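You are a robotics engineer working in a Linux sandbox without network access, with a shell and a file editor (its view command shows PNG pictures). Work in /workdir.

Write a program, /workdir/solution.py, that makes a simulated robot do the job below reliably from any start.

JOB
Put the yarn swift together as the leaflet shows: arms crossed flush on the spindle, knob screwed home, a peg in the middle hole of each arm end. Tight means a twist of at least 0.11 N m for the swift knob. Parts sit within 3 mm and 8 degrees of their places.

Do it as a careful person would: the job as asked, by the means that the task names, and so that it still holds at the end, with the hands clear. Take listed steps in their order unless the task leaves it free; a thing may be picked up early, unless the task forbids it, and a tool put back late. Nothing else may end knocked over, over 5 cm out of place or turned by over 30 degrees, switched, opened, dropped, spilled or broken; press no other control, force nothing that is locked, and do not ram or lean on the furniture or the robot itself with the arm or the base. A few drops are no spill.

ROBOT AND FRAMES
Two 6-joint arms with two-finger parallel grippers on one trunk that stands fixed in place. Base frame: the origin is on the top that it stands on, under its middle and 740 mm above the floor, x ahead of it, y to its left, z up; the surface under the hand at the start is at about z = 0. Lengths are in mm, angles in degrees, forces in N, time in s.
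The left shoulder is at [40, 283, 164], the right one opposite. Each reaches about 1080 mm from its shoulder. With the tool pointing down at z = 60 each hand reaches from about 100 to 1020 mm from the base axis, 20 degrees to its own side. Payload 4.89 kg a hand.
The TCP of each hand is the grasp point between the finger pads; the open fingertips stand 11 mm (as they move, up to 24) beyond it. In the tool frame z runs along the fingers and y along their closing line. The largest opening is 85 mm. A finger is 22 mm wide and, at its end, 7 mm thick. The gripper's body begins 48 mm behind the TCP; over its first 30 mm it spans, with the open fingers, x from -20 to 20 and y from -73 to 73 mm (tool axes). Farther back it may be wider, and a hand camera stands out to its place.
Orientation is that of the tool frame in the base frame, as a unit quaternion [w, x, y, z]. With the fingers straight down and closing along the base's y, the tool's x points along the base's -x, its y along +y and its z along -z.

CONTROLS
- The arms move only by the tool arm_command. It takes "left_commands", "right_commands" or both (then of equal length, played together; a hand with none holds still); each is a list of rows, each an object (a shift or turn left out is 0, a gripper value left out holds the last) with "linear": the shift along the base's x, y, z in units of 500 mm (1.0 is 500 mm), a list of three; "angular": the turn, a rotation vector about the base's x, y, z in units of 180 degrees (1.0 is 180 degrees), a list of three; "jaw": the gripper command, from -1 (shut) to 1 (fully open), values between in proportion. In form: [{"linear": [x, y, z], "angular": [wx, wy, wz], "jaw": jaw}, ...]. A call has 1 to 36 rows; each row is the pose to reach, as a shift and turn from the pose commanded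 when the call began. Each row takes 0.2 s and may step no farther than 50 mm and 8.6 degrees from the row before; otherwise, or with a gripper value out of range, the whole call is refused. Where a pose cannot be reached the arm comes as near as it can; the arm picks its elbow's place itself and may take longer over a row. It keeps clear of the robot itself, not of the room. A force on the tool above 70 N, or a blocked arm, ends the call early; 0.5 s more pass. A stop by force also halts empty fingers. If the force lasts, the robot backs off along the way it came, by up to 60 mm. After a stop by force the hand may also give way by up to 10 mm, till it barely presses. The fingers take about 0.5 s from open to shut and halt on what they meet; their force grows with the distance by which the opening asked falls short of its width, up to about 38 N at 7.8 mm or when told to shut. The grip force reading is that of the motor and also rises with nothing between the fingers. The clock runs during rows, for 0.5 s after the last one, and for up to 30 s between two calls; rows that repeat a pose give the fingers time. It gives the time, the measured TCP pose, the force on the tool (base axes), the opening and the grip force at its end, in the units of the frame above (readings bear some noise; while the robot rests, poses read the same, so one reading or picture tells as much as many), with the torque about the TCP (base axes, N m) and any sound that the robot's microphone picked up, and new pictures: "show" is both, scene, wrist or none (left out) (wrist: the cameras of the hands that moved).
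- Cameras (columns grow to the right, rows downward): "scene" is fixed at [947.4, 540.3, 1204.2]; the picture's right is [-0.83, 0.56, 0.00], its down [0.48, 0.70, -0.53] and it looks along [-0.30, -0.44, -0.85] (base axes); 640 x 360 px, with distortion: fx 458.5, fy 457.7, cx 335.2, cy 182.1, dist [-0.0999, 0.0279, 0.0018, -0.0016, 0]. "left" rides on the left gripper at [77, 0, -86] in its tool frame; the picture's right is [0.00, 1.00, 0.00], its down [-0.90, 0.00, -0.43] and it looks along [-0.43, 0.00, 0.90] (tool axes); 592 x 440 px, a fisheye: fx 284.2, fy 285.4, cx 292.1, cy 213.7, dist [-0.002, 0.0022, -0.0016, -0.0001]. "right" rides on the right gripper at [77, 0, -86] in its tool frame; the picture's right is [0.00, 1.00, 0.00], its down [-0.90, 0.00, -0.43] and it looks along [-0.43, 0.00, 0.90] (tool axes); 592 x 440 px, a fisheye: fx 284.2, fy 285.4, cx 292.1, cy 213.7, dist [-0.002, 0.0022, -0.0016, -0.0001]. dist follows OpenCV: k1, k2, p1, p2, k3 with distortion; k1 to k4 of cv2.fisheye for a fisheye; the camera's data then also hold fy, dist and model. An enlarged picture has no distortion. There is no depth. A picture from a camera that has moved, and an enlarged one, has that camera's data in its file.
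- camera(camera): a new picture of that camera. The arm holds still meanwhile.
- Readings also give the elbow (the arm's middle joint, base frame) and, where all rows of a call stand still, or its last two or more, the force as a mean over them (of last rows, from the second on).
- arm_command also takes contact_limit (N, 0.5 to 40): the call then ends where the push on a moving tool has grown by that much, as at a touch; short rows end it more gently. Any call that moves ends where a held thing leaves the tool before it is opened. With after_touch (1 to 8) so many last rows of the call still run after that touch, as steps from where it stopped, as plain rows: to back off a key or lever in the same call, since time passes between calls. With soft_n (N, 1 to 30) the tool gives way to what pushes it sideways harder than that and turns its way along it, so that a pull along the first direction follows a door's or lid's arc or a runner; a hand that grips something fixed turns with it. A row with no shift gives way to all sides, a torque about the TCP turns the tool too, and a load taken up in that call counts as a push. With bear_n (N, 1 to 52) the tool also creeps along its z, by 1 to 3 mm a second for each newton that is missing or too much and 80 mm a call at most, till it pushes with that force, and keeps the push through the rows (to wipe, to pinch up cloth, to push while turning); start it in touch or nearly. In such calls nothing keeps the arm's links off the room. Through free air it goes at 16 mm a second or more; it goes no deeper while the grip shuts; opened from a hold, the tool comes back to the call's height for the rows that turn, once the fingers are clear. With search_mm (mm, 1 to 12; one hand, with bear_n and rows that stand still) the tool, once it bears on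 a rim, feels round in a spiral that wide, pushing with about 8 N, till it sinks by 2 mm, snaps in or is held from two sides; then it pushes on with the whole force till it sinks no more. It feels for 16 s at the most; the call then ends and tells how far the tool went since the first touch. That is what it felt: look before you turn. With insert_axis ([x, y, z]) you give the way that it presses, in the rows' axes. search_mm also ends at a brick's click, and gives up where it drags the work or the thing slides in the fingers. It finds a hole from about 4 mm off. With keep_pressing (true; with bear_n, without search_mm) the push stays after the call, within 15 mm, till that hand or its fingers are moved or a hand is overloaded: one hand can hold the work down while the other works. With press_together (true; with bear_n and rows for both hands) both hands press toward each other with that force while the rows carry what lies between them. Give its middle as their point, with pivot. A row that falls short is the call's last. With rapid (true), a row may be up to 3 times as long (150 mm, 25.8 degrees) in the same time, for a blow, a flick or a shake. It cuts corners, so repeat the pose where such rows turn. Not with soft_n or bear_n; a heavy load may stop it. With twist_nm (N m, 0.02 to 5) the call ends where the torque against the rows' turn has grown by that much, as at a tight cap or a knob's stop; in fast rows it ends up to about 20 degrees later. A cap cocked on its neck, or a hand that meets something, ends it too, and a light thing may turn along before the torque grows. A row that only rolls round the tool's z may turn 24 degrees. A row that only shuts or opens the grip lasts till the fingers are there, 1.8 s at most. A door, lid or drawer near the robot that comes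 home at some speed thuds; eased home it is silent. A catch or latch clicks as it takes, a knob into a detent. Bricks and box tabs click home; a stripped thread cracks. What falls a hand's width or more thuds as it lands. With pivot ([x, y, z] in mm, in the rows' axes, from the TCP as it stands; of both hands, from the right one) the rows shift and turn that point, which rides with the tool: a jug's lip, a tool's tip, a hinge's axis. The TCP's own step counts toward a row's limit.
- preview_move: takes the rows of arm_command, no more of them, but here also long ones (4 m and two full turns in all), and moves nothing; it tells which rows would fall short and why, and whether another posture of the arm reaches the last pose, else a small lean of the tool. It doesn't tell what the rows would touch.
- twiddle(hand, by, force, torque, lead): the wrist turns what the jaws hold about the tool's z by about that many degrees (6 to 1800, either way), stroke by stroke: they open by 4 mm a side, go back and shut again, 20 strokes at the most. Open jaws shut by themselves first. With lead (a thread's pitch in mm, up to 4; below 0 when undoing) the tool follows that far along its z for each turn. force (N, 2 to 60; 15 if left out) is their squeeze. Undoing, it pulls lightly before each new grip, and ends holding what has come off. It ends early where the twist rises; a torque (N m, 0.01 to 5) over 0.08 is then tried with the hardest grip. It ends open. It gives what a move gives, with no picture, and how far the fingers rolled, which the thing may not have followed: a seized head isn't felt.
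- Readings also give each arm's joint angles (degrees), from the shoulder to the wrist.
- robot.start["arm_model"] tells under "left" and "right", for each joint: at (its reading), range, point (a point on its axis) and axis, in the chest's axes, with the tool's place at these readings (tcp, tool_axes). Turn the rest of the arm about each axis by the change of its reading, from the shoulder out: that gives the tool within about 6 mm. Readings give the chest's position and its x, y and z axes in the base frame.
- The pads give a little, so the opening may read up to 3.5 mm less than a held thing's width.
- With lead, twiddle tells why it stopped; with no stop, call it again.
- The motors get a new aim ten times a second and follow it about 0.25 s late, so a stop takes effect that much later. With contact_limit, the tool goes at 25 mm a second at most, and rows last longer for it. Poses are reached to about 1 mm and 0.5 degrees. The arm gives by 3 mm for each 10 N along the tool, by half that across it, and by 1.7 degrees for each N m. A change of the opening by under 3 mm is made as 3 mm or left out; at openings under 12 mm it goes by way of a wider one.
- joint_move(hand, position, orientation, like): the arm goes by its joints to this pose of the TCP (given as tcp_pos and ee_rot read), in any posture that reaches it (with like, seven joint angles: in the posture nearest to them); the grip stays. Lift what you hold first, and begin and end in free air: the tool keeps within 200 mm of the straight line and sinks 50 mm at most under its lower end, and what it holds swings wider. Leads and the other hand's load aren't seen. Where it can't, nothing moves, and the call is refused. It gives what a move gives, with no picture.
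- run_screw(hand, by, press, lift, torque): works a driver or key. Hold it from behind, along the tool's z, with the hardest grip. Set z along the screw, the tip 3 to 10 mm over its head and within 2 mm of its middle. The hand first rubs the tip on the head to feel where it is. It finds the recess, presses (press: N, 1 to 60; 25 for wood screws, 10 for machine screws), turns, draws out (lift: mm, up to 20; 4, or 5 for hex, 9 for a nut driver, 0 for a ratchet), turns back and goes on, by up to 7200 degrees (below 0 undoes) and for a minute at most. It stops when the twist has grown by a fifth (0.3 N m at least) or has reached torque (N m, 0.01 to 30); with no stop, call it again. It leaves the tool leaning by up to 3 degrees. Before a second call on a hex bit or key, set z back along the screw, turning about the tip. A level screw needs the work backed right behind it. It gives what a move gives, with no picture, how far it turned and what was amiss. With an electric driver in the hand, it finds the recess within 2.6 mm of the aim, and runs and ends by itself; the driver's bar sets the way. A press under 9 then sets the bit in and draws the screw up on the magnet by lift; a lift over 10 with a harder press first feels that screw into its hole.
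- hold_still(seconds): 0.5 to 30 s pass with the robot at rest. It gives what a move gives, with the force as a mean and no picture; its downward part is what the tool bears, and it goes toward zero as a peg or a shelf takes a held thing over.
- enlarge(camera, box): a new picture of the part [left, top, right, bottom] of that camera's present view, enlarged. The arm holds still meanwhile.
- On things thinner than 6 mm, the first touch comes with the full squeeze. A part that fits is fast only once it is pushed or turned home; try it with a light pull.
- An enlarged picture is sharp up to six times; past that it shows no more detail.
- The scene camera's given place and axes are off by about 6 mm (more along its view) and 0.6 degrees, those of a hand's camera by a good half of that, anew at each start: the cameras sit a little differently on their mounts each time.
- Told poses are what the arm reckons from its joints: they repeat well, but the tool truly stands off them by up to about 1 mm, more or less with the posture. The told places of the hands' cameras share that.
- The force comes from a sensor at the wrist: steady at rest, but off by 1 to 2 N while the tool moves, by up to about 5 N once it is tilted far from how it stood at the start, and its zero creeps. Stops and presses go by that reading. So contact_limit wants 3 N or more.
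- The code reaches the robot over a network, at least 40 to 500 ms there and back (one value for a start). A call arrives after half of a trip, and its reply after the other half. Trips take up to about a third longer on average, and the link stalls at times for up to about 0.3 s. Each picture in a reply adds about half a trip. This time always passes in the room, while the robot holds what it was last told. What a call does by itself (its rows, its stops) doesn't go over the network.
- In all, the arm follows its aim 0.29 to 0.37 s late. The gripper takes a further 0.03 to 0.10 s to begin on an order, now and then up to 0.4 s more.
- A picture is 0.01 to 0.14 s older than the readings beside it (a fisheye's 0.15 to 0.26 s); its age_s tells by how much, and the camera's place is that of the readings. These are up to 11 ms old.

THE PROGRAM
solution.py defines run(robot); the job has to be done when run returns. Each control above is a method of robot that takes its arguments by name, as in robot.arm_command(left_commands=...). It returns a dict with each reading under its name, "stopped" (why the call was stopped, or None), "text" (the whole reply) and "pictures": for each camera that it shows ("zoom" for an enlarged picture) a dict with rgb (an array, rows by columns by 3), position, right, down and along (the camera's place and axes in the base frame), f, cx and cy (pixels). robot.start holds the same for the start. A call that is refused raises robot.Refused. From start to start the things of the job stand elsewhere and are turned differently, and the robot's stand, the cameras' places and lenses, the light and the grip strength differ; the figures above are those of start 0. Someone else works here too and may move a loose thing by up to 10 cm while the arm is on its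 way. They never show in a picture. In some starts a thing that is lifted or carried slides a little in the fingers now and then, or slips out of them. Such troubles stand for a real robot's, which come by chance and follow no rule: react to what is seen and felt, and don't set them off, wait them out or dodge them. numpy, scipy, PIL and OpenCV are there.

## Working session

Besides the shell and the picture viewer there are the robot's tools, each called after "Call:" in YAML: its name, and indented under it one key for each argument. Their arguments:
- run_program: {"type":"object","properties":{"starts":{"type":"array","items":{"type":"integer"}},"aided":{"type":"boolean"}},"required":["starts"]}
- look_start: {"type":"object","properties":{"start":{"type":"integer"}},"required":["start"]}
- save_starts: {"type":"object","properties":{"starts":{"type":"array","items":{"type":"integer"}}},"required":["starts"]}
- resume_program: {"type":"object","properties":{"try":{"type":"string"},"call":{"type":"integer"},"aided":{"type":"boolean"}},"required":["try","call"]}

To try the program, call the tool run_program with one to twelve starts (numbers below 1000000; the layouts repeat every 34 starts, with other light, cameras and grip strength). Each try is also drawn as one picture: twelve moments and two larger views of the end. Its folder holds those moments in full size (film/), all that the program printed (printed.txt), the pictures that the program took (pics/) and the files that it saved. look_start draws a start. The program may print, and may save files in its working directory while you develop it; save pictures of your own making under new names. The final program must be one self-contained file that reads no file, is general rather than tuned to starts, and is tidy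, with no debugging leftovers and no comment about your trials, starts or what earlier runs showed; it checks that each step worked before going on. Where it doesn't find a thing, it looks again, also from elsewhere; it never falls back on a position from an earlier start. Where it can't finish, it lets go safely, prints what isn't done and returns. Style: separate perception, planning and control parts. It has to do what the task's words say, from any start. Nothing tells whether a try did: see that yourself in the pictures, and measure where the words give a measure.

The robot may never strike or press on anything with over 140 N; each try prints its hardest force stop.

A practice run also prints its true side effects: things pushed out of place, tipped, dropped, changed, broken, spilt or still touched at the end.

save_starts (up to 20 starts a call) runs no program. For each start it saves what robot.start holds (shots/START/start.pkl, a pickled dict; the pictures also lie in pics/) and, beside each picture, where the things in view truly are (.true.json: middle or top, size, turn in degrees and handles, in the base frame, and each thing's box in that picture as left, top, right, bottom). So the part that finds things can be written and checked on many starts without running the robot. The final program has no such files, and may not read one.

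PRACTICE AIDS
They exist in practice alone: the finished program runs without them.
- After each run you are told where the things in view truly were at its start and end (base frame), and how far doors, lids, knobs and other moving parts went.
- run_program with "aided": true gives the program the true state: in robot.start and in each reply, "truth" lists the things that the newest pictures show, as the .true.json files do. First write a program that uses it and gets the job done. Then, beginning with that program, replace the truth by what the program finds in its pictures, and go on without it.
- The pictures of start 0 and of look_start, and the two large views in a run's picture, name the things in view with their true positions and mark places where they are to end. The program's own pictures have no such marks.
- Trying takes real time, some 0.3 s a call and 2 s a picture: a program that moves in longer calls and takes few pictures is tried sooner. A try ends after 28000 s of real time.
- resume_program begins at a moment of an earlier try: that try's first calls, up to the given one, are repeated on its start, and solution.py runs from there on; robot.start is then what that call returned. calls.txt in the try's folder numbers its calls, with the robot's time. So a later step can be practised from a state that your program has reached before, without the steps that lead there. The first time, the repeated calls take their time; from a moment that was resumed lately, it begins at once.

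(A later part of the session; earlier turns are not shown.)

```bash
cd /workdir && cat src/a_model.py src/b_see.py
```

```text
"""Put a yarn swift together: pale arm, dark arm, knob, four pegs.

The file has four parts: models of the things, perception, planning and control.
Lengths are in mm, angles in degrees, forces in N. A pose is a 4 x 4 matrix; a
step is a shift followed by a rotation vector.
"""
from collections import namedtuple
from functools import cached_property, lru_cache, partial
from itertools import product

import cv2
import numpy as np
from numpy.linalg import inv, norm
from scipy.ndimage import map_coordinates
from scipy.optimize import least_squares
from scipy.spatial.transform import Rotation
from scipy.stats import siegelslopes


class Setback(Exception):
    """Something did not go as planned; the step has to be looked at anew."""


# ======================================================================================
# Models: geometry and the shapes of the things
# ======================================================================================

AXES = np.eye(3)
AHEAD, LEFT, UP = AXES
TOOL_DOWN = np.diag([-1.0, 1.0, -1.0])
PALE, BROWN, RED, METAL = range(4)

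SPINDLE_TOP = 62.0
ARM_SEAT = 41.0          # height of the middle of an arm on the stand
KNOB_START = 59.0        # height of the knob's foot where the thread takes it
KNOB_HOME = 51.5
THREAD_PITCH = 1.25
HOLE_PLACES = (105.0, 135.0, 165.0)
PIN_LENGTH = 12.0
SHAFT = 14.0             # a peg's width below its head
BOARD_TOP = 18.0


def unit(vectors):
    return vectors / np.maximum(norm(vectors, axis=-1, keepdims=True), 1e-9)


def dot(first, second):
    return np.sum(first * second, axis=-1)


def wrapped(angle, period=360.0):
    return (angle + period / 2) % period - period / 2


def turn(vector):
    return cv2.Rodrigues(np.radians(np.asarray(vector, float)))[0]


def turn_vector(rotation):
    return Rotation.from_matrix(rotation).as_rotvec(degrees=True)


def angle_between(first, second):
    return np.degrees(np.arctan2(norm(np.cross(first, second)), np.dot(first, second)))


def swing(start, end):
    """The shortest rotation vector that takes one direction to another."""
    axis = np.cross(start, end)
    if norm(axis) < 1e-6:
        axis = np.cross(start, AXES[np.argmin(np.abs(start))])
    return unit(axis) * angle_between(start, end)


def pose(position=(0, 0, 0), rotation=AXES):
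    frame = np.eye(4)
    frame[:3, :3], frame[:3, 3] = rotation, position
    return frame


def spin(angle):
    return pose(rotation=turn(UP * angle))


def carry(frame, points):
    return np.asarray(points, float) @ frame[:3, :3].T + frame[:3, 3]


def shifted(frame, shift):
    return pose(shift) @ frame


def motion(step, pivot):
    """The rigid motion that turns about a pivot and shifts it."""
    rotation = turn(step[3:])
    return pose(pivot + step[:3] - rotation @ pivot, rotation)


def difference(end, start):
    return np.r_[end[:3, 3] - start[:3, 3], turn_vector(end[:3, :3] @ start[:3, :3].T)]


def heading(frame):
    return np.degrees(np.arctan2(frame[1, 0], frame[0, 0]))


def circle(count):
    angles = np.arange(count) * 2 * np.pi / count
    return np.c_[np.cos(angles), np.sin(angles), np.zeros(count)]


def edge_rows(points, first, second, colour, rounding=0.0, detail=np.inf):
    """Edge samples: point, the normals of the two faces that meet there, colour, the radius
    by which the edge is rounded and the coarsest pixel at which it still shows as a crease."""
    first, second = np.broadcast_to(first, points.shape), np.broadcast_to(second, points.shape)
    return np.c_[points, first, second, np.tile([colour, rounding, detail], (len(points), 1))]


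def box_edges(centre, half, bevel, colour, rounded=False):
    rows = []
    for along, i, j in ((0, 1, 2), (1, 2, 0), (2, 0, 1)):
        reach = half[along] - bevel - 1
        spread = np.outer(np.linspace(-reach, reach, max(2, int(min(reach, 6 + reach / 3)))), AXES[along])
        detail = 0.25 if along == 0 else np.inf
        for first, second in product((AXES[i], -AXES[i]), (AXES[j], -AXES[j])):
            corner = centre + spread + first * half[i] + second * half[j]
            slope = unit(first + second)
            if rounded:
                rows.append(edge_rows(corner - bevel * (first + second), first, second, colour, bevel))
            else:
                rows.append(edge_rows(corner - bevel * second, first, slope, colour, detail=detail))
                rows.append(edge_rows(corner - bevel * first, slope, second, colour, detail=detail))
    return rows


def profile_normals(profile):
    sides = np.diff(profile, axis=0)
    return unit(np.c_[sides[:, 1], -sides[:, 0]])


def ring_edges(profile, colours, centre=(0, 0, 0), rounding=0.0):
    """The circles at the inner corners of a turned (radius, height) profile."""
    normals = profile_normals(profile)
    colours = np.broadcast_to(colours, len(normals))
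    rows = []
    for (radius, height), first, second, colour in zip(profile[1:], normals, normals[1:], colours[1:]):
        out = circle(int(4 * radius) + 4)
        rows.append(edge_rows(centre + out * radius + UP * height, out * first[0] + UP * first[1],
                              out * second[0] + UP * second[1], colour, rounding))
    return rows


def flank_edges(profile, colours, eye):
    """The lines along which the flanks of a turned profile curve out of sight."""
    normals = profile_normals(profile)
    colours = np.broadcast_to(colours, len(normals))
    rows = []
    for start, end, (outward, upward), colour in zip(profile, profile[1:], normals, colours):
        if outward < 0.1:
            continue
        cosine = (start[0] - upward * (eye[2] - start[1]) / outward) / max(norm(eye[:2]), 1e-6)
        if abs(cosine) >= 1:
            continue
        count = int(norm(np.subtract(end, start)) / 1.6) + 1
        flank = np.linspace(start, end, 2 * count + 1)[1::2]
        for side in (-1, 1):
            angle = np.arctan2(eye[1], eye[0]) + side * np.arccos(cosine)
            out = np.array([np.cos(angle), np.sin(angle), 0])
            points = flank[:, :1] * out + flank[:, 1:] * UP
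            normal, lean = out * outward + UP * upward, 0.1 * unit(eye - points)
            rows.append(edge_rows(points, normal + lean, normal - lean, colour))
    return rows


Block = namedtuple("Block", "centre half round", defaults=[False])


class Shape:
    """A solid. Its blocks, boxes or upright cylinders, enclose it roughly; a passing hand keeps
    the berth from it."""
    colours = ()
    berth = 14.0

    def __init__(self, name, blocks):
        self.name = name
        self.blocks = [Block(np.array(b.centre, float), np.array(b.half, float), b.round) for b in blocks]

    def distance(self, points):
        nearest = np.inf
        for block in self.blocks:
            offset = np.abs(points - block.centre)
            x, y, z = np.moveaxis(offset - block.half, -1, 0)
            if block.round:
                x, y = np.hypot(offset[..., 0], offset[..., 1]) - block.half[0], -np.inf
            outside = np.sqrt(np.maximum(x, 0) ** 2 + np.maximum(y, 0) ** 2 + np.maximum(z, 0) ** 2)
            nearest = np.minimum(nearest, outside + np.minimum(np.maximum(np.maximum(x, y), z), 0))
        return nearest

    def meets(self, starts, directions):
        """Which of these rays run into a block."""
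        hit = np.zeros(len(directions), bool)
        directions = np.where(np.abs(directions) < 1e-6, 1e-6, directions)
        for block in self.blocks:
            middle = (block.centre - starts) / directions
            spread = (block.half - 0.4) / np.abs(directions)
            enters, leaves = (middle - spread).max(axis=1), (middle + spread).min(axis=1)
            if block.round:
                flat, offset = directions[:, :2], (block.centre - starts)[..., :2]
                closest = dot(offset, flat) / dot(flat, flat)
                room = block.half[0] ** 2 - dot(offset, offset) + closest * dot(offset, flat)
                chord = np.sqrt(np.maximum(room, 0) / dot(flat, flat))
                enters, leaves = np.maximum(enters, closest - chord), np.minimum(leaves, closest + chord)
            hit |= leaves > np.maximum(enters, 0.5)
        return hit


class StandShape(Shape):
    colours = (PALE, BROWN)
    spindle = [(4, 33), (4, 59), (4, 61), (3, SPINDLE_TOP), (0, SPINDLE_TOP)]

    def __init__(self):
        super().__init__("stand", [Block((0, 0, 11), (110, 22, 11)), Block((0, 0, 11), (22, 110, 11)),
                                   Block((0, 0, 27), (30, 30, 5), True), Block((0, 0, 47), (4, 4, 15), True)])
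        rows = ring_edges([(27.9, 22), (27.9, 29.9), (0, 29.9)], BROWN, rounding=2.0)
        rows += ring_edges([(0, 22.2), (29.9, 22.2), (29.9, 30)], BROWN) + ring_edges(self.spindle[2:], METAL)
        for foot in self.blocks[:2]:
            edges = np.vstack(box_edges(foot.centre, foot.half, 3.0, PALE, rounded=True))
            rows.append(edges[(norm(edges[:, :2], axis=1) > 33) & (edges[:, 2] > 6)])
        self.fixed = np.vstack(rows)

    def edges(self, eye):
        return np.vstack([self.fixed] + flank_edges(self.spindle[:2], METAL, eye))

    def inside(self, points):
        return self.distance(points) < -0.9


class ArmShape(Shape):
    """An arm about its middle, x along it, the peg holes upward."""
    width = 28.0
    middle = np.zeros(3)

    def __init__(self, name, colour, notch_up):
        level = -4.5 if notch_up else 4.5
        super().__init__(name, [Block((-97.15, 0, 0), (82.85, 14, 9)), Block((97.15, 0, 0), (82.85, 14, 9)),
                                Block((0, 0, level), (14.3, 14, 4.5))])
        self.colours, self.notch_up = (colour,), notch_up
        rows = [row for block in self.blocks for row in box_edges(block.centre, block.half, 0.8, colour)]
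        rows += ring_edges([(6, 4.5), (5.4, 4.5), (4.4, 3.5), (4.4, -3.5), (5.4, -4.5), (6, -4.5)], colour, UP * level)
        for side, place in product((-1, 1), HOLE_PLACES):
            rows += ring_edges([(6, 9), (4.8, 9), (3.8, 8), (3.8, 0)], colour, AHEAD * side * place)
        self.fixed = np.vstack(rows)
        self.cloud = np.array(list(product(np.linspace(-180, 180, 49), (-14, 0, 14), (-9, 9))))

    def edges(self, eye):
        return self.fixed

    def inside(self, points):
        x, y, z = np.abs(points[..., 0]), np.abs(points[..., 1]), points[..., 2]
        notch = (x < 15.2) & (z > -0.9 if self.notch_up else z < 0.9)
        holes = (np.hypot(x, y) < 5.6) | ((z > 0) & (np.hypot(np.abs(np.abs(x - 135) - 15) - 15, y) < 5))
        return (x < 179.2) & (y < 13.9) & (np.abs(z) < 8.9) & (y + np.abs(z) < 22) & ~notch & ~holes


class TurnedShape(Shape):
    """A knob or a peg: a profile turned about z, its foot at the origin."""

    def __init__(self, name, profile, colours, blocks, grip_height, width):
        super().__init__(name, blocks)
        self.profile, self.segment_colours = np.array(profile, float), colours
        self.colours, self.middle, self.width = tuple(set(colours)), UP * grip_height, width
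        self.fixed = np.vstack(ring_edges(self.profile, colours))
        self.bore = self.profile[0, 0]
        self.outer = self.profile[np.argmin(self.profile[:, 1]):]
        heights = np.union1d(self.outer[:, 1], np.arange(0, self.outer[-1, 1], 8))
        self.cloud = np.vstack([circle(12) * self.radius(height) + UP * height for height in heights])

    def radius(self, heights):
        return np.interp(heights, self.outer[1:-1, 1], self.outer[1:-1, 0])

    def edges(self, eye):
        return np.vstack([self.fixed] + flank_edges(self.profile, self.segment_colours, eye))

    def inside(self, points):
        radius, height = np.hypot(points[..., 0], points[..., 1]), points[..., 2]
        bore = (radius < self.bore * 1.25) & (height < 3)
        return (radius < self.radius(height) - 0.15) & (height > 0.1) & (height < self.outer[-1, 1] - 0.1) & ~bore


class LeafletShape(Shape):
    """The leaflet leans back like a tent; the origin is the middle of its front foot."""
    middle = -96 * AHEAD
    gyration = 200.0     # a push this far off its middle turns it by a radian for as long a way
    berth = 32.0

    def __init__(self):
        super().__init__("leaflet", [])

    def distance(self, points):
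        x, y, z = np.moveaxis(points, -1, 0)
        section = np.maximum(np.maximum(0.859 * x + 0.512 * z, -0.991 * (x + 193) + 0.131 * z), z - 265)
        beside = np.abs(y) - 210
        return np.hypot(np.maximum(section, 0), np.maximum(beside, 0)) + np.minimum(np.maximum(section, beside), 0)


STAND = StandShape()
PALE_ARM = ArmShape("pale arm", PALE, notch_up=True)
DARK_ARM = ArmShape("dark arm", BROWN, notch_up=False)
ARMS = (PALE_ARM, DARK_ARM)
KNOB = TurnedShape(
    "knob", [(4.3, 3), (4.3, 0.7), (5, 0), (9, 0), (9, 4.5), (16.5, 7), (16.5, 19), (12, 23), (0, 23)], [RED] * 8,
    [Block((0, 0, 2.5), (9, 9, 2.5), True), Block((0, 0, 14), (16.5, 16.5, 9), True)], 13, 33.0)
PEG = TurnedShape(
    "peg", [(0, 0), (2.8, 0), (3.6, 1), (3.6, 11.99), (8, 12), (8, 16), (7, 20), (7, 82), (9.5, 87), (9.5, 93),
            (5, 98), (0, 98)], [PALE] * 7 + [RED] * 4,
    [Block((0, 0, 6), (3.6, 3.6, 6), True), Block((0, 0, 48), (7.8, 7.8, 36), True),
     Block((0, 0, 90), (9.5, 9.5, 8), True)], 90, 19.0)
LEAFLET = LeafletShape()


class Body:
    """A shape at a pose."""

    def __init__(self, shape, frame):
        self.shape, self.pose = shape, frame

    @property
    def position(self):
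        return self.pose[:3, 3]

    @property
    def axis(self):
        return self.pose[:3, 2]

    @property
    def middle(self):
        return carry(self.pose, self.shape.middle)

    @property
    def cloud(self):
        return carry(self.pose, self.shape.cloud)

    def local(self, points):
        return (points - self.position) @ self.pose[:3, :3]

    def distance(self, points):
        return self.shape.distance(self.local(points))

    def meets(self, starts, directions):
        return self.shape.meets(self.local(starts), directions @ self.pose[:3, :3])


def fingertip(opening):
    """How far the fingertips stand beyond the TCP."""
    return np.sqrt(57.5 ** 2 - (opening / 2 - 6) ** 2) - 33.4


def gripper_shape(opening):
    """The gripper as its own camera sees it."""
    tip, inner = fingertip(opening), opening / 2
    blocks = [Block((0, 0, -75), (25, 75, 27))]
    for side in (-1, 1):
        blocks += [Block((0, side * (inner + 5), tip - 19), (12.5, 5.5, 20.5)),
                   Block((0, side * (inner + 12), tip - 28), (11, 5, 22)),
                   Block((0, side * (inner + 13), tip - 58), (21, 23, 19))]
    return Shape("gripper", blocks)


@lru_cache(maxsize=None)
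def gripper_cloud(opening):
    """Points on the fingers, their linkage, the palm and the camera, in the tool frame."""
    tip, inner = fingertip(opening), opening / 2
    knuckle = np.array([62.0, -58.0]) + np.array([7.0, -24.0]) * (opening / 85) ** 1.5
    outline = np.array([(inner, tip - 37), (inner, tip), (inner + 7, tip), (inner + 13, tip - 14),
                        (inner + 15, tip - 37), (inner + 31, tip - 46), knuckle, (50, -105)])
< truncated lines 377-632 >
...)[seen.outline])
            edges.append(edge_offsets(view, seen, tolerance)[1])
    outline, edges = np.concatenate(outline), np.concatenate(edges)
    return Match(outline.sum() / (len(outline) + 3), edges.sum() / (len(edges) + 3), len(edges))


def fit(bodies, views, around, slack, window, axes=AXES, prior=None, coarse=outline_offsets, slide=3.0):
    """Fit bodies, as one rigid thing, to the pictures: coarsely to the outline of their colours,
    then to their edges. Slack tells how far the first body may lie from its prior pose, as a
    step in the given axes; the window tells how far from its present pose it is sought, and
    the slide how far an arm is sought along its length at least."""
    prior = bodies[0].pose if prior is None else prior
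    basis = np.kron(np.eye(2), axes)
    stiffness = basis @ np.diag(1.0 / np.square(slack)) @ basis.T
    slide = max(slide, window)
    while window > 1.2:
        fit_step(bodies, views, around, coarse, window, prior, stiffness)
        window *= 0.65
    if len(bodies) == 1 and bodies[0].shape in ARMS:
        slide_along(bodies[0], views, around, slide)
    for window in (0.9, 0.6, 0.4, 0.4):
        fit_step(bodies, views, around, edge_offsets, window, prior, stiffness)
    return agreement(bodies, views, around)


def believable(match):
    """Clear edges make up for an outline that is lost against a background of the same colour."""
    return match.count > 30 and match.edges > 0.5 and match.outline > (0.3 if match.edges > 0.82 else 0.55)


def merit(match):
    return (match.edges - 0.55) * match.count + 100 * match.outline


def believable_in(views, body, around, slack, window, **options):
    """Fit one body, and leave it where it was unless the pictures bear the fit out."""
    before = body.pose
    if believable(fit([body], views, around, slack, window, **options)):
        return True
    body.pose = before
    return False


def still_there(part, view, around, window):
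    """Fit a lying part anew. A sunlit one tints the board beside it; then its edges alone have to do."""
    slack = (10, 10, 0.8, 1.5, 1.5, 4)
    if believable_in([view], part, around, slack, window):
        return True
    match = fit([part], [view], around, slack, 3.0, coarse=edge_offsets)
    return match.count > 30 and match.edges > 0.62 and match.outline > 0.3


def best_guess(body, guesses, views, around, slack, window, **options):
    """Fit the body from each guessed pose and keep the fit that the pictures bear out best."""
    results = []
    for guess in guesses:
        body.pose = guess
        match = fit([body], views, around, slack, window, **options)
        results.append((merit(match), match, body.pose))
        if len(results) == 1 and believable(match) and min(match.outline, match.edges) > 0.82:
            break
    _, match, body.pose = max(results, key=lambda result: result[0])
    return believable(match)


def rolled(frame, angle):
    return frame @ pose(rotation=turn(AHEAD * angle))


def identify_arm(arm, views, wide_views, around):
    """Find the line of an arm, whose ends show in the wide views, and then how it is rolled. If it fits
    poorly, it may have been placed wrongly along that line."""
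    axes, level = arm.pose[:3, :3], pose(arm.position * [1, 1, 0]) @ spin(heading(arm.pose))
    guesses = [rolled(shifted(level, UP * height), roll) for height, roll in product((12, 30, 48), (0, 45, 90))]
    best_guess(arm, [arm.pose] + guesses, views + wide_views, around, (20, 20, 15, 0.1, 5, 5), 14, axes=axes)
    for step, slide in ((15, 0), (90, 150)):
        guesses = [rolled(arm.pose, roll) for roll in sorted(range(-180, 180, step), key=abs)]
        found = best_guess(arm, guesses, views, around, (8, 5, 5, 8, 2, 2), 5, axes=axes, slide=slide)
        if found and agreement([arm], views, around).edges > 0.8:
            break
    return found


def identify(part, views, wide_views, around):
    """Find how a roughly known part lies, from two close views."""
    if part.shape in ARMS:
        return identify_arm(part, views, wide_views, around)
    if part.shape is KNOB:
        leans = [0 * AHEAD, 180 * AHEAD] + [axis * tilt for tilt in (20, 44, 90, 140) for axis in circle(10)]
        guesses = [pose(part.middle, turn(lean)) @ pose(-KNOB.middle) for lean in leans]
        return best_guess(part, guesses, views, around, (10, 10, 10, 20, 20, 20), 9)
    leans = [0 * AHEAD] + [part.pose[:3, :3] @ axis * 12 for axis in circle(6)]
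    guesses = [motion(np.r_[0, 0, 0, lean], part.middle) @ part.pose for lean in leans]
    return best_guess(part, guesses, views, around, (20, 20, 20, 12, 12, 12), 9)


def mount_correction(views, stand):
    """How a camera truly sits, from views of the stand: the correction to its told pose, and
    the largest disagreement that is left among the views (mm)."""
    sightings = []
    for view in views:
        seen = Body(STAND, stand.pose)
        if not believable_in([view], seen, (), (15, 15, 10, 2, 2, 5), 16):
            return None, np.inf
        sightings.append(inv(view.pose) @ seen.pose)

    def gaps(values):
        mount, level = pose(values[:3], turn(values[3:6])), pose((*values[6:8], 0)) @ spin(values[8])
        return np.array([difference(view.pose @ mount @ seen, level) for view, seen in zip(views, sightings)])

    def misfit(values):
        return np.r_[(gaps(values) / (0.25, 0.25, 0.4, 0.3, 0.3, 0.1)).ravel(), values[:3] / 5, values[3:6] / 0.6]

    values = least_squares(misfit, np.r_[np.zeros(6), stand.position[:2], heading(stand.pose)]).x
    return pose(values[:3], turn(values[3:6])), norm(gaps(values)[:, :3], axis=1).max()


class Chart:
    """The table seen from straight above, pieced together from wide views."""
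    CELL = 4.0
    GRID = np.stack(np.meshgrid(np.arange(160, 900, CELL), np.arange(-780, 780, CELL), indexing="ij"), axis=-1)

    def __init__(self, views):
        self.views = views
        top = (self.layer("blue", 0) + self.layer("green", 0) > 0.7).astype(np.uint8)
        top = cv2.morphologyEx(top, cv2.MORPH_OPEN, np.ones((5, 5))) > 0
        if top.sum() < 3000:
            raise Setback("the table top is not in sight")
        x, y = np.moveaxis(self.GRID, -1, 0)
        margins = [x - x.min()]
        for outward, along, axis in ((x, y, 0), (y, x, 1), (-y, x, 1)):
            lines = top.sum(axis=axis) > 25
            farthest = np.where(top, outward, -np.inf).max(axis=axis)
            slope, level = siegelslopes(farthest[lines], along.max(axis=axis)[lines])
            margins.append(level + slope * along - outward)
        self.inland = np.maximum(np.min(margins, axis=0), 0).astype(np.float32)

    def layer(self, colour, height, floor=0.0):
        """How much each cell looks like this colour at this height. The floor looks like wood, so
        cells that are seen against it get the given value."""
        points = np.dstack([self.GRID, np.full(self.GRID.shape[:2], height)])
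        total = weight = 0
        for view in self.views:
            pixels = view.project(points)
            seen = sample(view.unhidden, pixels) * view.shows(pixels)
            behind = view.eye + (points - view.eye) * view.eye[2] / (view.eye[2] - height)
            on_table = self.edge_distance(behind) > 0 if height else True
            total = total + seen * np.where(on_table, sample(view.likeness[colour], pixels), floor)
            weight = weight + seen
        return total / np.maximum(weight, 1e-3)

    def read(self, image, points):
        cells = (points[..., :2] - self.GRID[0, 0]) / self.CELL
        return map_coordinates(image, np.moveaxis(cells, -1, 0), order=1)

    def edge_distance(self, points):
        """How far inside the table's edge these points lie; 0 beyond it."""
        return self.read(self.inland, points)

    def best_place(self, image, pattern, radius, headings):
        """The score and the pose at which a pattern fits an image best. The pattern maps points
        to the region that should be filled and the region that should be empty."""
        span = np.arange(-radius, radius + 1, self.CELL)
        patch = np.stack(np.meshgrid(span, span, [0.0], indexing="ij"), axis=-1)[:, :, 0]
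        best = (-np.inf, None)
        for angle in headings:
            filled, empty = pattern(patch @ turn(UP * angle))
            kernel = (filled / filled.sum() - 0.5 * empty / empty.sum()).astype(np.float32)
            score = cv2.filter2D(image, -1, kernel, borderType=cv2.BORDER_CONSTANT)
            cell = np.unravel_index(score.argmax(), score.shape)
            if score[cell] > best[0]:
                best = (score[cell], pose((*self.GRID[cell], 0)) @ spin(angle))
        return best

    def stand(self):
        def cross(points):
            distance = STAND.distance(points + 11 * UP)
            return distance < -3, (distance > 8) & (distance < 26)

        score, frame = self.best_place(self.layer("wood", 22), cross, 140, range(0, 90, 3))
        return frame if score > 0.62 else None

    def cross_heading(self, stand, shapes):
        """Which way the first of these arms points on the stand, up to half a turn."""
        ends = np.array(list(product(np.r_[-172:-119:8, 120:173:8], (-10, 0, 10), [0])))
        points = np.array([carry(pose(stand.position) @ spin(angle), ends) for angle in range(180)])
        scores = [self.read(self.layer(shape.colours[0], ARM_SEAT + 6), points).mean(axis=1) for shape in shapes]
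        return np.argmax(sum(np.roll(score, 90 * i) for i, score in enumerate(scores)))

    def arm(self, shape):
        def bar(points):
            along, across = np.abs(points[..., 0]), np.abs(points[..., 1])
            ends = (along > 186) & (along < 204) & (across < 14)
            return (along < 176) & (across < 9), ends | ((along < 180) & (across > 24) & (across < 34))

        score, frame, top = max(
            ((*self.best_place(self.layer(shape.colours[0], top, 0.5), bar, 204, range(-90, 90, 3)), top)
             for top in (18, 34, 52)), key=lambda found: found[0])
        return Body(shape, shifted(frame, UP * max(9, top - 7))) if score > 0.5 else None

    def leaflet(self):
        def foot(points):
            x, y = points[..., 0], np.abs(points[..., 1])
            behind = (x > -15) & (x < -1)
            return behind & (y < 210), ((x > 1) & (x < 15) & (y < 210)) | (behind & (y > 214) & (y < 250))

        paper = (self.layer("white", 0) - self.layer("blue", 0)) * (self.GRID[..., 0] < 450)
        score, frame = self.best_place(paper, foot, 252, range(-36, 37, 2))
        return Body(LEAFLET, frame) if score > 0.6 else None

    def boards(self):
        green = (self.layer("green", BOARD_TOP) > 0.45).astype(np.uint8)
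        green = cv2.morphologyEx(green, cv2.MORPH_OPEN, np.ones((3, 3)))
        green = cv2.morphologyEx(green, cv2.MORPH_CLOSE, np.ones((13, 13)))
        boards = []
        for patch in cv2.findContours(green, cv2.RETR_EXTERNAL, cv2.CHAIN_APPROX_SIMPLE)[0]:
            centre, size, angle = cv2.minAreaRect(self.GRID[patch[:, 0, 1], patch[:, 0, 0]].astype(np.float32))
            if min(size) > 60:
                block = Block(UP * BOARD_TOP / 2, np.r_[np.add(size, self.CELL), BOARD_TOP] / 2)
                boards.append(Body(Shape("board", [block]), pose((*centre, 0)) @ spin(angle)))
        return boards

    def colour_at(self, points, colours):
        """For each view, how much each row of points looks like one of these colours."""
        return np.array([sum(sample(view.likeness[colour], view.project(points)) for colour in colours).mean(axis=1)
                         for view in self.views])

    def head_sightings(self, peg):
        """Whether a peg's red head shows, in each view that has a clear sight of its place."""
        head = peg.middle + circle(6) * 4
        redness = self.colour_at(head[None], [RED])[:, 0]
        return [red > 0.5 for red, view in zip(redness, self.views) if view.commands(head)]

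    def red_spots(self):
        """The middles of red things, found where the views agree, the plainest first."""
        depths = [cv2.distanceTransform(((view.likeness[RED] > 0.5) * view.unhidden).astype(np.uint8), cv2.DIST_L2, 5)
                  for view in self.views]
        spots = []
        for view, depth in zip(self.views, depths):
            depth = cv2.GaussianBlur(depth, (0, 0), 1)
            peaks = np.argwhere((depth == cv2.dilate(depth, np.ones((7, 7)))) & (depth > 1.2))[:, ::-1]
            for ray in view.rays(peaks):
                points = view.eye + np.outer((np.arange(4, 140, 2.0) - view.eye[2]) / min(ray[2], -1e-3), ray)
                radii = [sample(image, other.project(points)[None])[0] / other.focal[0]
                         * norm(points - other.eye, axis=1) for other, image in zip(self.views, depths)]
                merit_along = np.sqrt(np.prod(radii, axis=0)) * (self.edge_distance(points) > 0)
                if merit_along.max() > 4.5:
                    spots.append((merit_along.max(), points[merit_along > 0.9 * merit_along.max()].mean(axis=0)))
        return [point for _, point in sorted(spots, key=lambda spot: -spot[0])]

    def red_part(self, spot):
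        """The knob or the peg whose red head is at this spot, if it is either."""
        ring = np.array([circle(16) * 12.5 @ turn(swing(UP, view.eye - spot)).T + spot for view in self.views])
        if np.diagonal(self.colour_at(ring, [RED])).min() > 0.62:
            return Body(KNOB, pose(spot - KNOB.middle))
        axes = np.vstack([[UP]] + [circle(48) * np.cos(rise) + UP * np.sin(rise)
                                   for rise in np.radians([0, -12, 12, 25, 40, 55, 70, 82])])
        axes = axes[spot[2] - 90 * axes[:, 2] > -8]
        shafts = spot - axes[:, None] * np.arange(14, 78, 6.0)[:, None]
        score = self.colour_at(shafts, [PALE, RED]).mean(axis=0) + 0.15 * (axes[:, 2] == 1)
        for view in self.views:
            aside = unit(np.cross(axes, view.eye - spot))[:, None] * 14
            flanks = view.project(np.concatenate([shafts + aside, shafts - aside], axis=1))
            score -= 0.15 * sample(view.likeness[PALE], flanks).mean(axis=1)
        if score.max() > 0.5:
            return Body(PEG, pose(spot, turn(swing(UP, axes[score.argmax()]))) @ pose(-PEG.middle))
        return None

    def red_parts(self, known):
        """The knob and the pegs that are not among the known bodies."""
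        parts = []
        for spot in self.red_spots():
            taken = [body for body in known + parts if body.shape in (KNOB, PEG, LEAFLET)]
            explained = all(any(body.meets(view.eye, unit(spot - view.eye)[None])[0] for body in taken)
                            for view in self.views)
            if not explained and all(body.distance(spot) > 5 for body in taken):
                part = self.red_part(spot)
                parts += [part] if part else []
        return parts
```

```bash
cd /workdir && sed -n 372,390p src/a_model.py; sed -n 1,250p src/b_see.py
```

```text
    """Points on the fingers, their linkage, the palm and the camera, in the tool frame."""
    tip, inner = fingertip(opening), opening / 2
    knuckle = np.array([62.0, -58.0]) + np.array([7.0, -24.0]) * (opening / 85) ** 1.5
    outline = np.array([(inner, tip - 37), (inner, tip), (inner + 7, tip), (inner + 13, tip - 14),
                        (inner + 15, tip - 37), (inner + 31, tip - 46), knuckle, (50, -105)])
    points = []
    for start, end in zip(outline, outline[1:]):
        for y, z in np.linspace(start, end, int(norm(end - start) / 7) + 2)[1:]:
            half = 11 if z > tip - 40 else 16
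            points += product(np.linspace(-half, half, 4), (-y, y), [z])
    points += product((-20, 0, 20), np.linspace(-inner - 12, inner + 12, 7), (-48, -63))
    points += product((-20, 20), (-inner - 8, inner + 8), [tip - 39])
    points += product(np.linspace(40, 100, 6), np.linspace(-24, 24, 5), (-76, -100, -125))
    return np.vstack([points] + [circle(20) * 42 + UP * z for z in (-78, -95, -115, -135, -160)])


# ======================================================================================
# Perception: pictures, fitting models to them, finding things on the table
# ======================================================================================

def camera_pose(picture):
    axes = np.column_stack([picture["right"], picture["down"], picture["along"]])
    return pose(picture["position"], Rotation.from_matrix(axes).as_matrix())


def ramp(values, zero, one):
    return np.clip((values - zero) / (one - zero), 0, 1)


def sample(image, pixels):
    """The image's values at these pixels, which come as rows of points."""
    pixels = pixels.astype(np.float32)
    return cv2.remap(image, pixels[..., 0], pixels[..., 1], cv2.INTER_LINEAR, borderMode=cv2.BORDER_REPLICATE)


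class View:
    """A picture with its camera's pose and the bodies that ride in front of that camera."""

    def __init__(self, picture, frame, riders=()):
        self.picture, self.pose, self.riders = picture, frame, list(riders)
        self.fisheye = picture.get("model") == "fisheye"
        self.focal = np.array([picture["f"], picture.get("fy", picture["f"])])
        self.centre = np.array([picture["cx"], picture["cy"]])
        self.size = np.array(picture["rgb"].shape[1::-1])

    @property
    def eye(self):
        return self.pose[:3, 3]

    def bent(self, angle):
        return angle * np.polyval(np.r_[self.picture["dist"][::-1], 1], angle ** 2)

    def project(self, points):
        local = (points - self.eye) @ self.pose[:3, :3]
        if not self.fisheye:
            return self.centre + self.focal * local[..., :2] / np.maximum(local[..., 2:], 1e-3)
        angle = np.arctan2(norm(local[..., :2], axis=-1, keepdims=True), local[..., 2:])
        return self.centre + self.focal * self.bent(angle) * unit(local[..., :2])

    def rays(self, pixels):
        flat = (pixels - self.centre) / self.focal
        radius = norm(flat, axis=-1, keepdims=True)
        angle = 2 * radius - self.bent(radius) if self.fisheye else np.arctan(radius)
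        return np.concatenate([unit(flat) * np.sin(angle), np.cos(angle)], axis=-1) @ self.pose[:3, :3].T

    def shows(self, pixels, margin=5):
        within = np.all((pixels > margin) & (pixels < self.size - 1 - margin), axis=-1)
        return within & (norm(pixels - self.centre, axis=-1) < 290) if self.fisheye else within

    @cached_property
    def unhidden(self):
        """The pixels that show the room and not the hand or its load."""
        pixels = np.stack(np.meshgrid(np.arange(2, self.size[0], 4), np.arange(2, self.size[1], 4)), axis=-1)
        free = self.shows(pixels, 2).ravel()
        for body in self.riders:
            free &= ~body.meets(self.eye, self.rays(pixels).reshape(-1, 3))
        free = cv2.erode(free.reshape(pixels.shape[:2]).astype(np.float32), np.ones((3, 3)))
        return cv2.resize(free, tuple(map(int, self.size)), interpolation=cv2.INTER_NEAREST)

    def commands(self, points):
        """Whether there is a clear sight of all these points."""
        pixels = self.project(points)[None]
        return np.all(sample(self.unhidden, pixels) * self.shows(pixels))

    @cached_property
    def likeness(self):
        """How well each pixel matches each material's colour, from 0 to 1."""
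        smooth = cv2.GaussianBlur(self.picture["rgb"].astype(np.float32) / 255, (0, 0), 0.7)
        hue, saturation, value = cv2.split(cv2.cvtColor(smooth, cv2.COLOR_RGB2HSV))
        hue = (hue + 60) % 360 - 60
        lit = ramp(value, 0.05, 0.11)

        def band(hues, dull, vivid):
            return ramp(hue, hues[0], hues[1]) * ramp(hue, hues[3], hues[2]) * ramp(saturation, dull, vivid) * lit

        blue = band((178, 194, 232, 255), 0.05, 0.12)
        glare = band((15, 25, 70, 90), 0.02, 0.07) * ramp(value, 0.92, 0.97)
        pale = np.maximum(band((25, 31, 65, 80), 0.14, 0.24), glare)
        brown = band((7, 13, 26, 32), 0.2, 0.35)
        return {PALE: pale, BROWN: brown, RED: band((-40, -22, 8, 14), 0.15, 0.3),
                "wood": np.minimum(pale + brown, 1), "green": band((85, 110, 172, 190), 0.08, 0.16),
                "blue": blue, "white": ramp(saturation, 0.26, 0.17) * ramp(value, 0.2, 0.35) * (1 - blue)}

    @cached_property
    def warm(self):
        return np.dstack([self.likeness[colour] for colour in (PALE, BROWN, RED)])

    @cached_property
    def shades(self):
        return cv2.GaussianBlur(np.sqrt(self.picture["rgb"].astype(np.float32) + 10), (0, 0), 0.9)

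    @cached_property
    def grain(self):
        """The slope of the shades that is just more than noise."""
        return max(0.05, 3 * float(np.median(norm(np.gradient(self.shades, axis=1), axis=2))))


# Visible edge samples: place, normal across the line of sight, pixel, pixels per mm along that
# normal, colour, and whether another colour lies behind.
Sight = namedtuple("Sight", "points normals pixels across colours outline")
Match = namedtuple("Match", "outline edges count")
RAY_STEPS = np.geomspace(0.5, 90, 18)[:, None]
REACH = 12


def body_sight(body, view, others):
    eye = body.local(view.eye)
    edges = body.shape.edges(eye)
    edges = edges[view.shows(view.project(carry(body.pose, edges[:, :3])))]
    first, second, rounding = edges[:, 3:6], edges[:, 6:9], edges[:, 10]
    rays = unit(eye - edges[:, :3])
    facing, bend = (dot(first, rays), dot(second, rays)), dot(first, second)
    resolved = norm(eye - edges[:, :3], axis=1) / view.focal[0] < edges[:, 11]
    contour = facing[0] * facing[1] < 0
    keep = contour | ((np.minimum(*facing) > 0) & (rounding == 0) & (bend < 0.9) & resolved)
    normals = unit(np.cross(np.cross(first, second), rays))
    normals *= np.where(dot(normals, first + second) < 0, -1, 1)[:, None]
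    points = edges[:, :3] + rounding[:, None] * normals
    points, normals, rays, contour = points[keep], normals[keep], rays[keep], contour[keep]
    colours = edges[keep, 9].astype(int)

    hidden = body.shape.inside(points[:, None] + rays[:, None] * RAY_STEPS).any(axis=1)
    against_self = body.shape.inside((points + 1.5 * normals)[:, None] - rays[:, None] * RAY_STEPS).any(axis=1)
    outline = contour & (colours != METAL) & ~(against_self & ((colours != BROWN) | (body.shape is not STAND)))
    points, normals, rays = carry(body.pose, points), normals @ body.pose[:3, :3].T, rays @ body.pose[:3, :3].T
    for other in others:
        hidden |= other.meets(points, rays)
        if other.shape.colours:
            outline &= ~(np.isin(colours, other.shape.colours) & other.meets(points + 1.5 * normals, -rays))
    pixels = view.project(points)
    across = (view.project(points + 0.1 * normals) - pixels) * 10
    return Sight(*(a[~hidden] for a in (points, normals, pixels, across, colours, outline)))


def sight(bodies, view, around):
    everything = list(dict.fromkeys([*bodies, *around, *view.riders]))
    parts = [body_sight(body, view, [other for other in everything if other is not body]) for body in bodies]
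    return Sight(*map(np.concatenate, zip(*parts)))


def best_peaks(response, floor, ceiling):
    """For each row of responses: the offset of its best peak from the middle, and whether it has one."""
    inner = response[:, 1:-1]
    offsets = np.arange(inner.shape[1]) - inner.shape[1] // 2
    peaks = (inner > response[:, :-2]) & (inner >= response[:, 2:]) & (inner > floor)
    scores = peaks * np.minimum(inner, ceiling) * np.exp(-1.5 * (offsets / offsets[-1]) ** 2)
    best, rows = scores.argmax(axis=1), np.arange(len(scores))
    before, top, after = (response[rows, best + k] for k in range(3))
    return offsets[best] + 0.5 * (after - before) / np.maximum(2 * top - before - after, 1e-6), peaks.any(axis=1)


def own_colour(view, seen, offsets):
    """How much the picture looks like each sample's colour at a row of pixel offsets from it."""
    own = np.minimum(seen.colours, RED)[:, None, None]
    return np.take_along_axis(sample(view.warm, seen.pixels[:, None] + offsets), own, axis=2)[..., 0]


def outline_offsets(view, seen, window):
    """How far outside each outline sample the body's colour ends (mm), and where it does so."""
    pitch = np.maximum(window / REACH, 0.4 / norm(seen.across, axis=1))
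    probes = np.arange(-REACH - 5, REACH + 6)[:, None] * (seen.across * pitch[:, None])[:, None]
    fall = np.array([[1, 2, 3, 3, 0, -3, -3, -2, -1]], np.float32) / 9
    offsets, found = best_peaks(cv2.filter2D(own_colour(view, seen, probes), -1, fall)[:, 4:-4], 0.3, 0.7)
    return offsets * pitch, found & seen.outline


def colour_ends(view, seen):
    """At which samples the body's colour lies just within the outline and not just beyond it."""
    scale = norm(seen.across, axis=1, keepdims=True)
    offsets = scale * [-1.0, -0.4, 0.6, 1.2, 1.8] + [-1.5, -0.5, 1.5, 3.0, 4.0]
    likeness = own_colour(view, seen, offsets[..., None] * unit(seen.across)[:, None])
    return likeness[:, :2].max(axis=1) - likeness[:, 2:].min(axis=1) > 0.4


def shade_lines(view, pixels, across, offsets):
    """The shades at these pixel offsets across an edge, averaged along it."""
    normal = unit(across)[:, None]
    probes, tangent = pixels[:, None] + normal * offsets[..., None], normal[..., ::-1] * [1, -1]
    return sum(sample(view.shades, probes + tangent * slide) for slide in (-2, 0, 2)) / 3


def edge_offsets(view, seen, window):
    """How far from each edge sample the picture has an edge (mm), and where it has one."""
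    scale = norm(seen.across, axis=1)
    pitch = np.maximum(window * scale, 2.0) / REACH
    offsets = np.arange(-REACH - 1, REACH + 2) * pitch[:, None]
    slope = norm(shade_lines(view, seen.pixels, seen.across, offsets + 0.7)
                 - shade_lines(view, seen.pixels, seen.across, offsets - 0.7), axis=2) / 1.4
    offsets, found = best_peaks(slope, view.grain, 4 * view.grain)
    return offsets * pitch / scale, found


def move_all(bodies, rigid):
    for body in bodies:
        body.pose = rigid @ body.pose


def fit_step(bodies, views, around, finder, window, prior, stiffness):
    """Move the bodies as one toward the edges found within the window."""
    pivot = bodies[0].position
    rows, gaps, spreads = [], [], []
    for view in views:
        seen = sight(bodies, view, around)
        if len(seen.points):
            offsets, found = finder(view, seen, window)
            rows.append(np.c_[seen.normals, np.radians(np.cross(seen.points - pivot, seen.normals))][found])
            gaps.append(offsets[found])
            spreads.append(np.maximum(window / 4, 0.6 / norm(seen.across[found], axis=1)))
    if sum(map(len, gaps)) < 8:
        return
    rows, gaps, spreads = map(np.concatenate, (rows, gaps, spreads))
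    strayed = difference(bodies[0].pose, prior)
    step, trust = np.zeros(6), min(1.0, 20 / len(gaps))
    for softness in (3, 2, 1.4, 1, 1):
        weights = trust / np.maximum(spreads, 0.3) ** 2 / (1 + ((gaps - rows @ step) / (softness * spreads)) ** 2) ** 2
        weighted = rows.T * weights
        step = np.linalg.solve(weighted @ rows + stiffness, weighted @ gaps - stiffness @ strayed)
    move_all(bodies, motion(step, pivot))


def slide_along(arm, views, around, reach):
    """Shift an arm along its length to where its holes and cross edges show best."""
    along, shifts = arm.pose[:3, 0], np.arange(-reach, reach + 0.1, 0.2)
    scores = -0.02 * np.abs(shifts)
    for view in views:
        seen = sight([arm], view, around)
        crossing = np.abs(seen.normals @ along) > 0.4
        points, across = seen.points[crossing], seen.across[crossing]
        for i, shift in enumerate(shifts if len(points) > 8 else []):
            pair = shade_lines(view, view.project(points + shift * along), across, np.array([-0.8, 0.8]))
            scores[i] += np.tanh(norm(pair[:, 1] - pair[:, 0], axis=1) / 1.6 / (3 * view.grain)).sum()
    arm.pose = shifted(arm.pose, along * shifts[np.argmax(scores)])


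def agreement(bodies, views, around=(), tolerance=0.4):
    """The shares of the outline and of all edges that the pictures bear out."""
    outline, edges = [[]], [[]]
    for view in views:
        seen = sight(bodies, view, around)
        if len(seen.points):
            outline.append(colour_ends(view, seen)[seen.outline])
            edges.append(edge_offsets(view, seen, tolerance)[1])
    outline, edges = np.concatenate(outline), np.concatenate(edges)
    return Match(outline.sum() / (len(outline) + 3), edges.sum() / (len(edges) + 3), len(edges))
```

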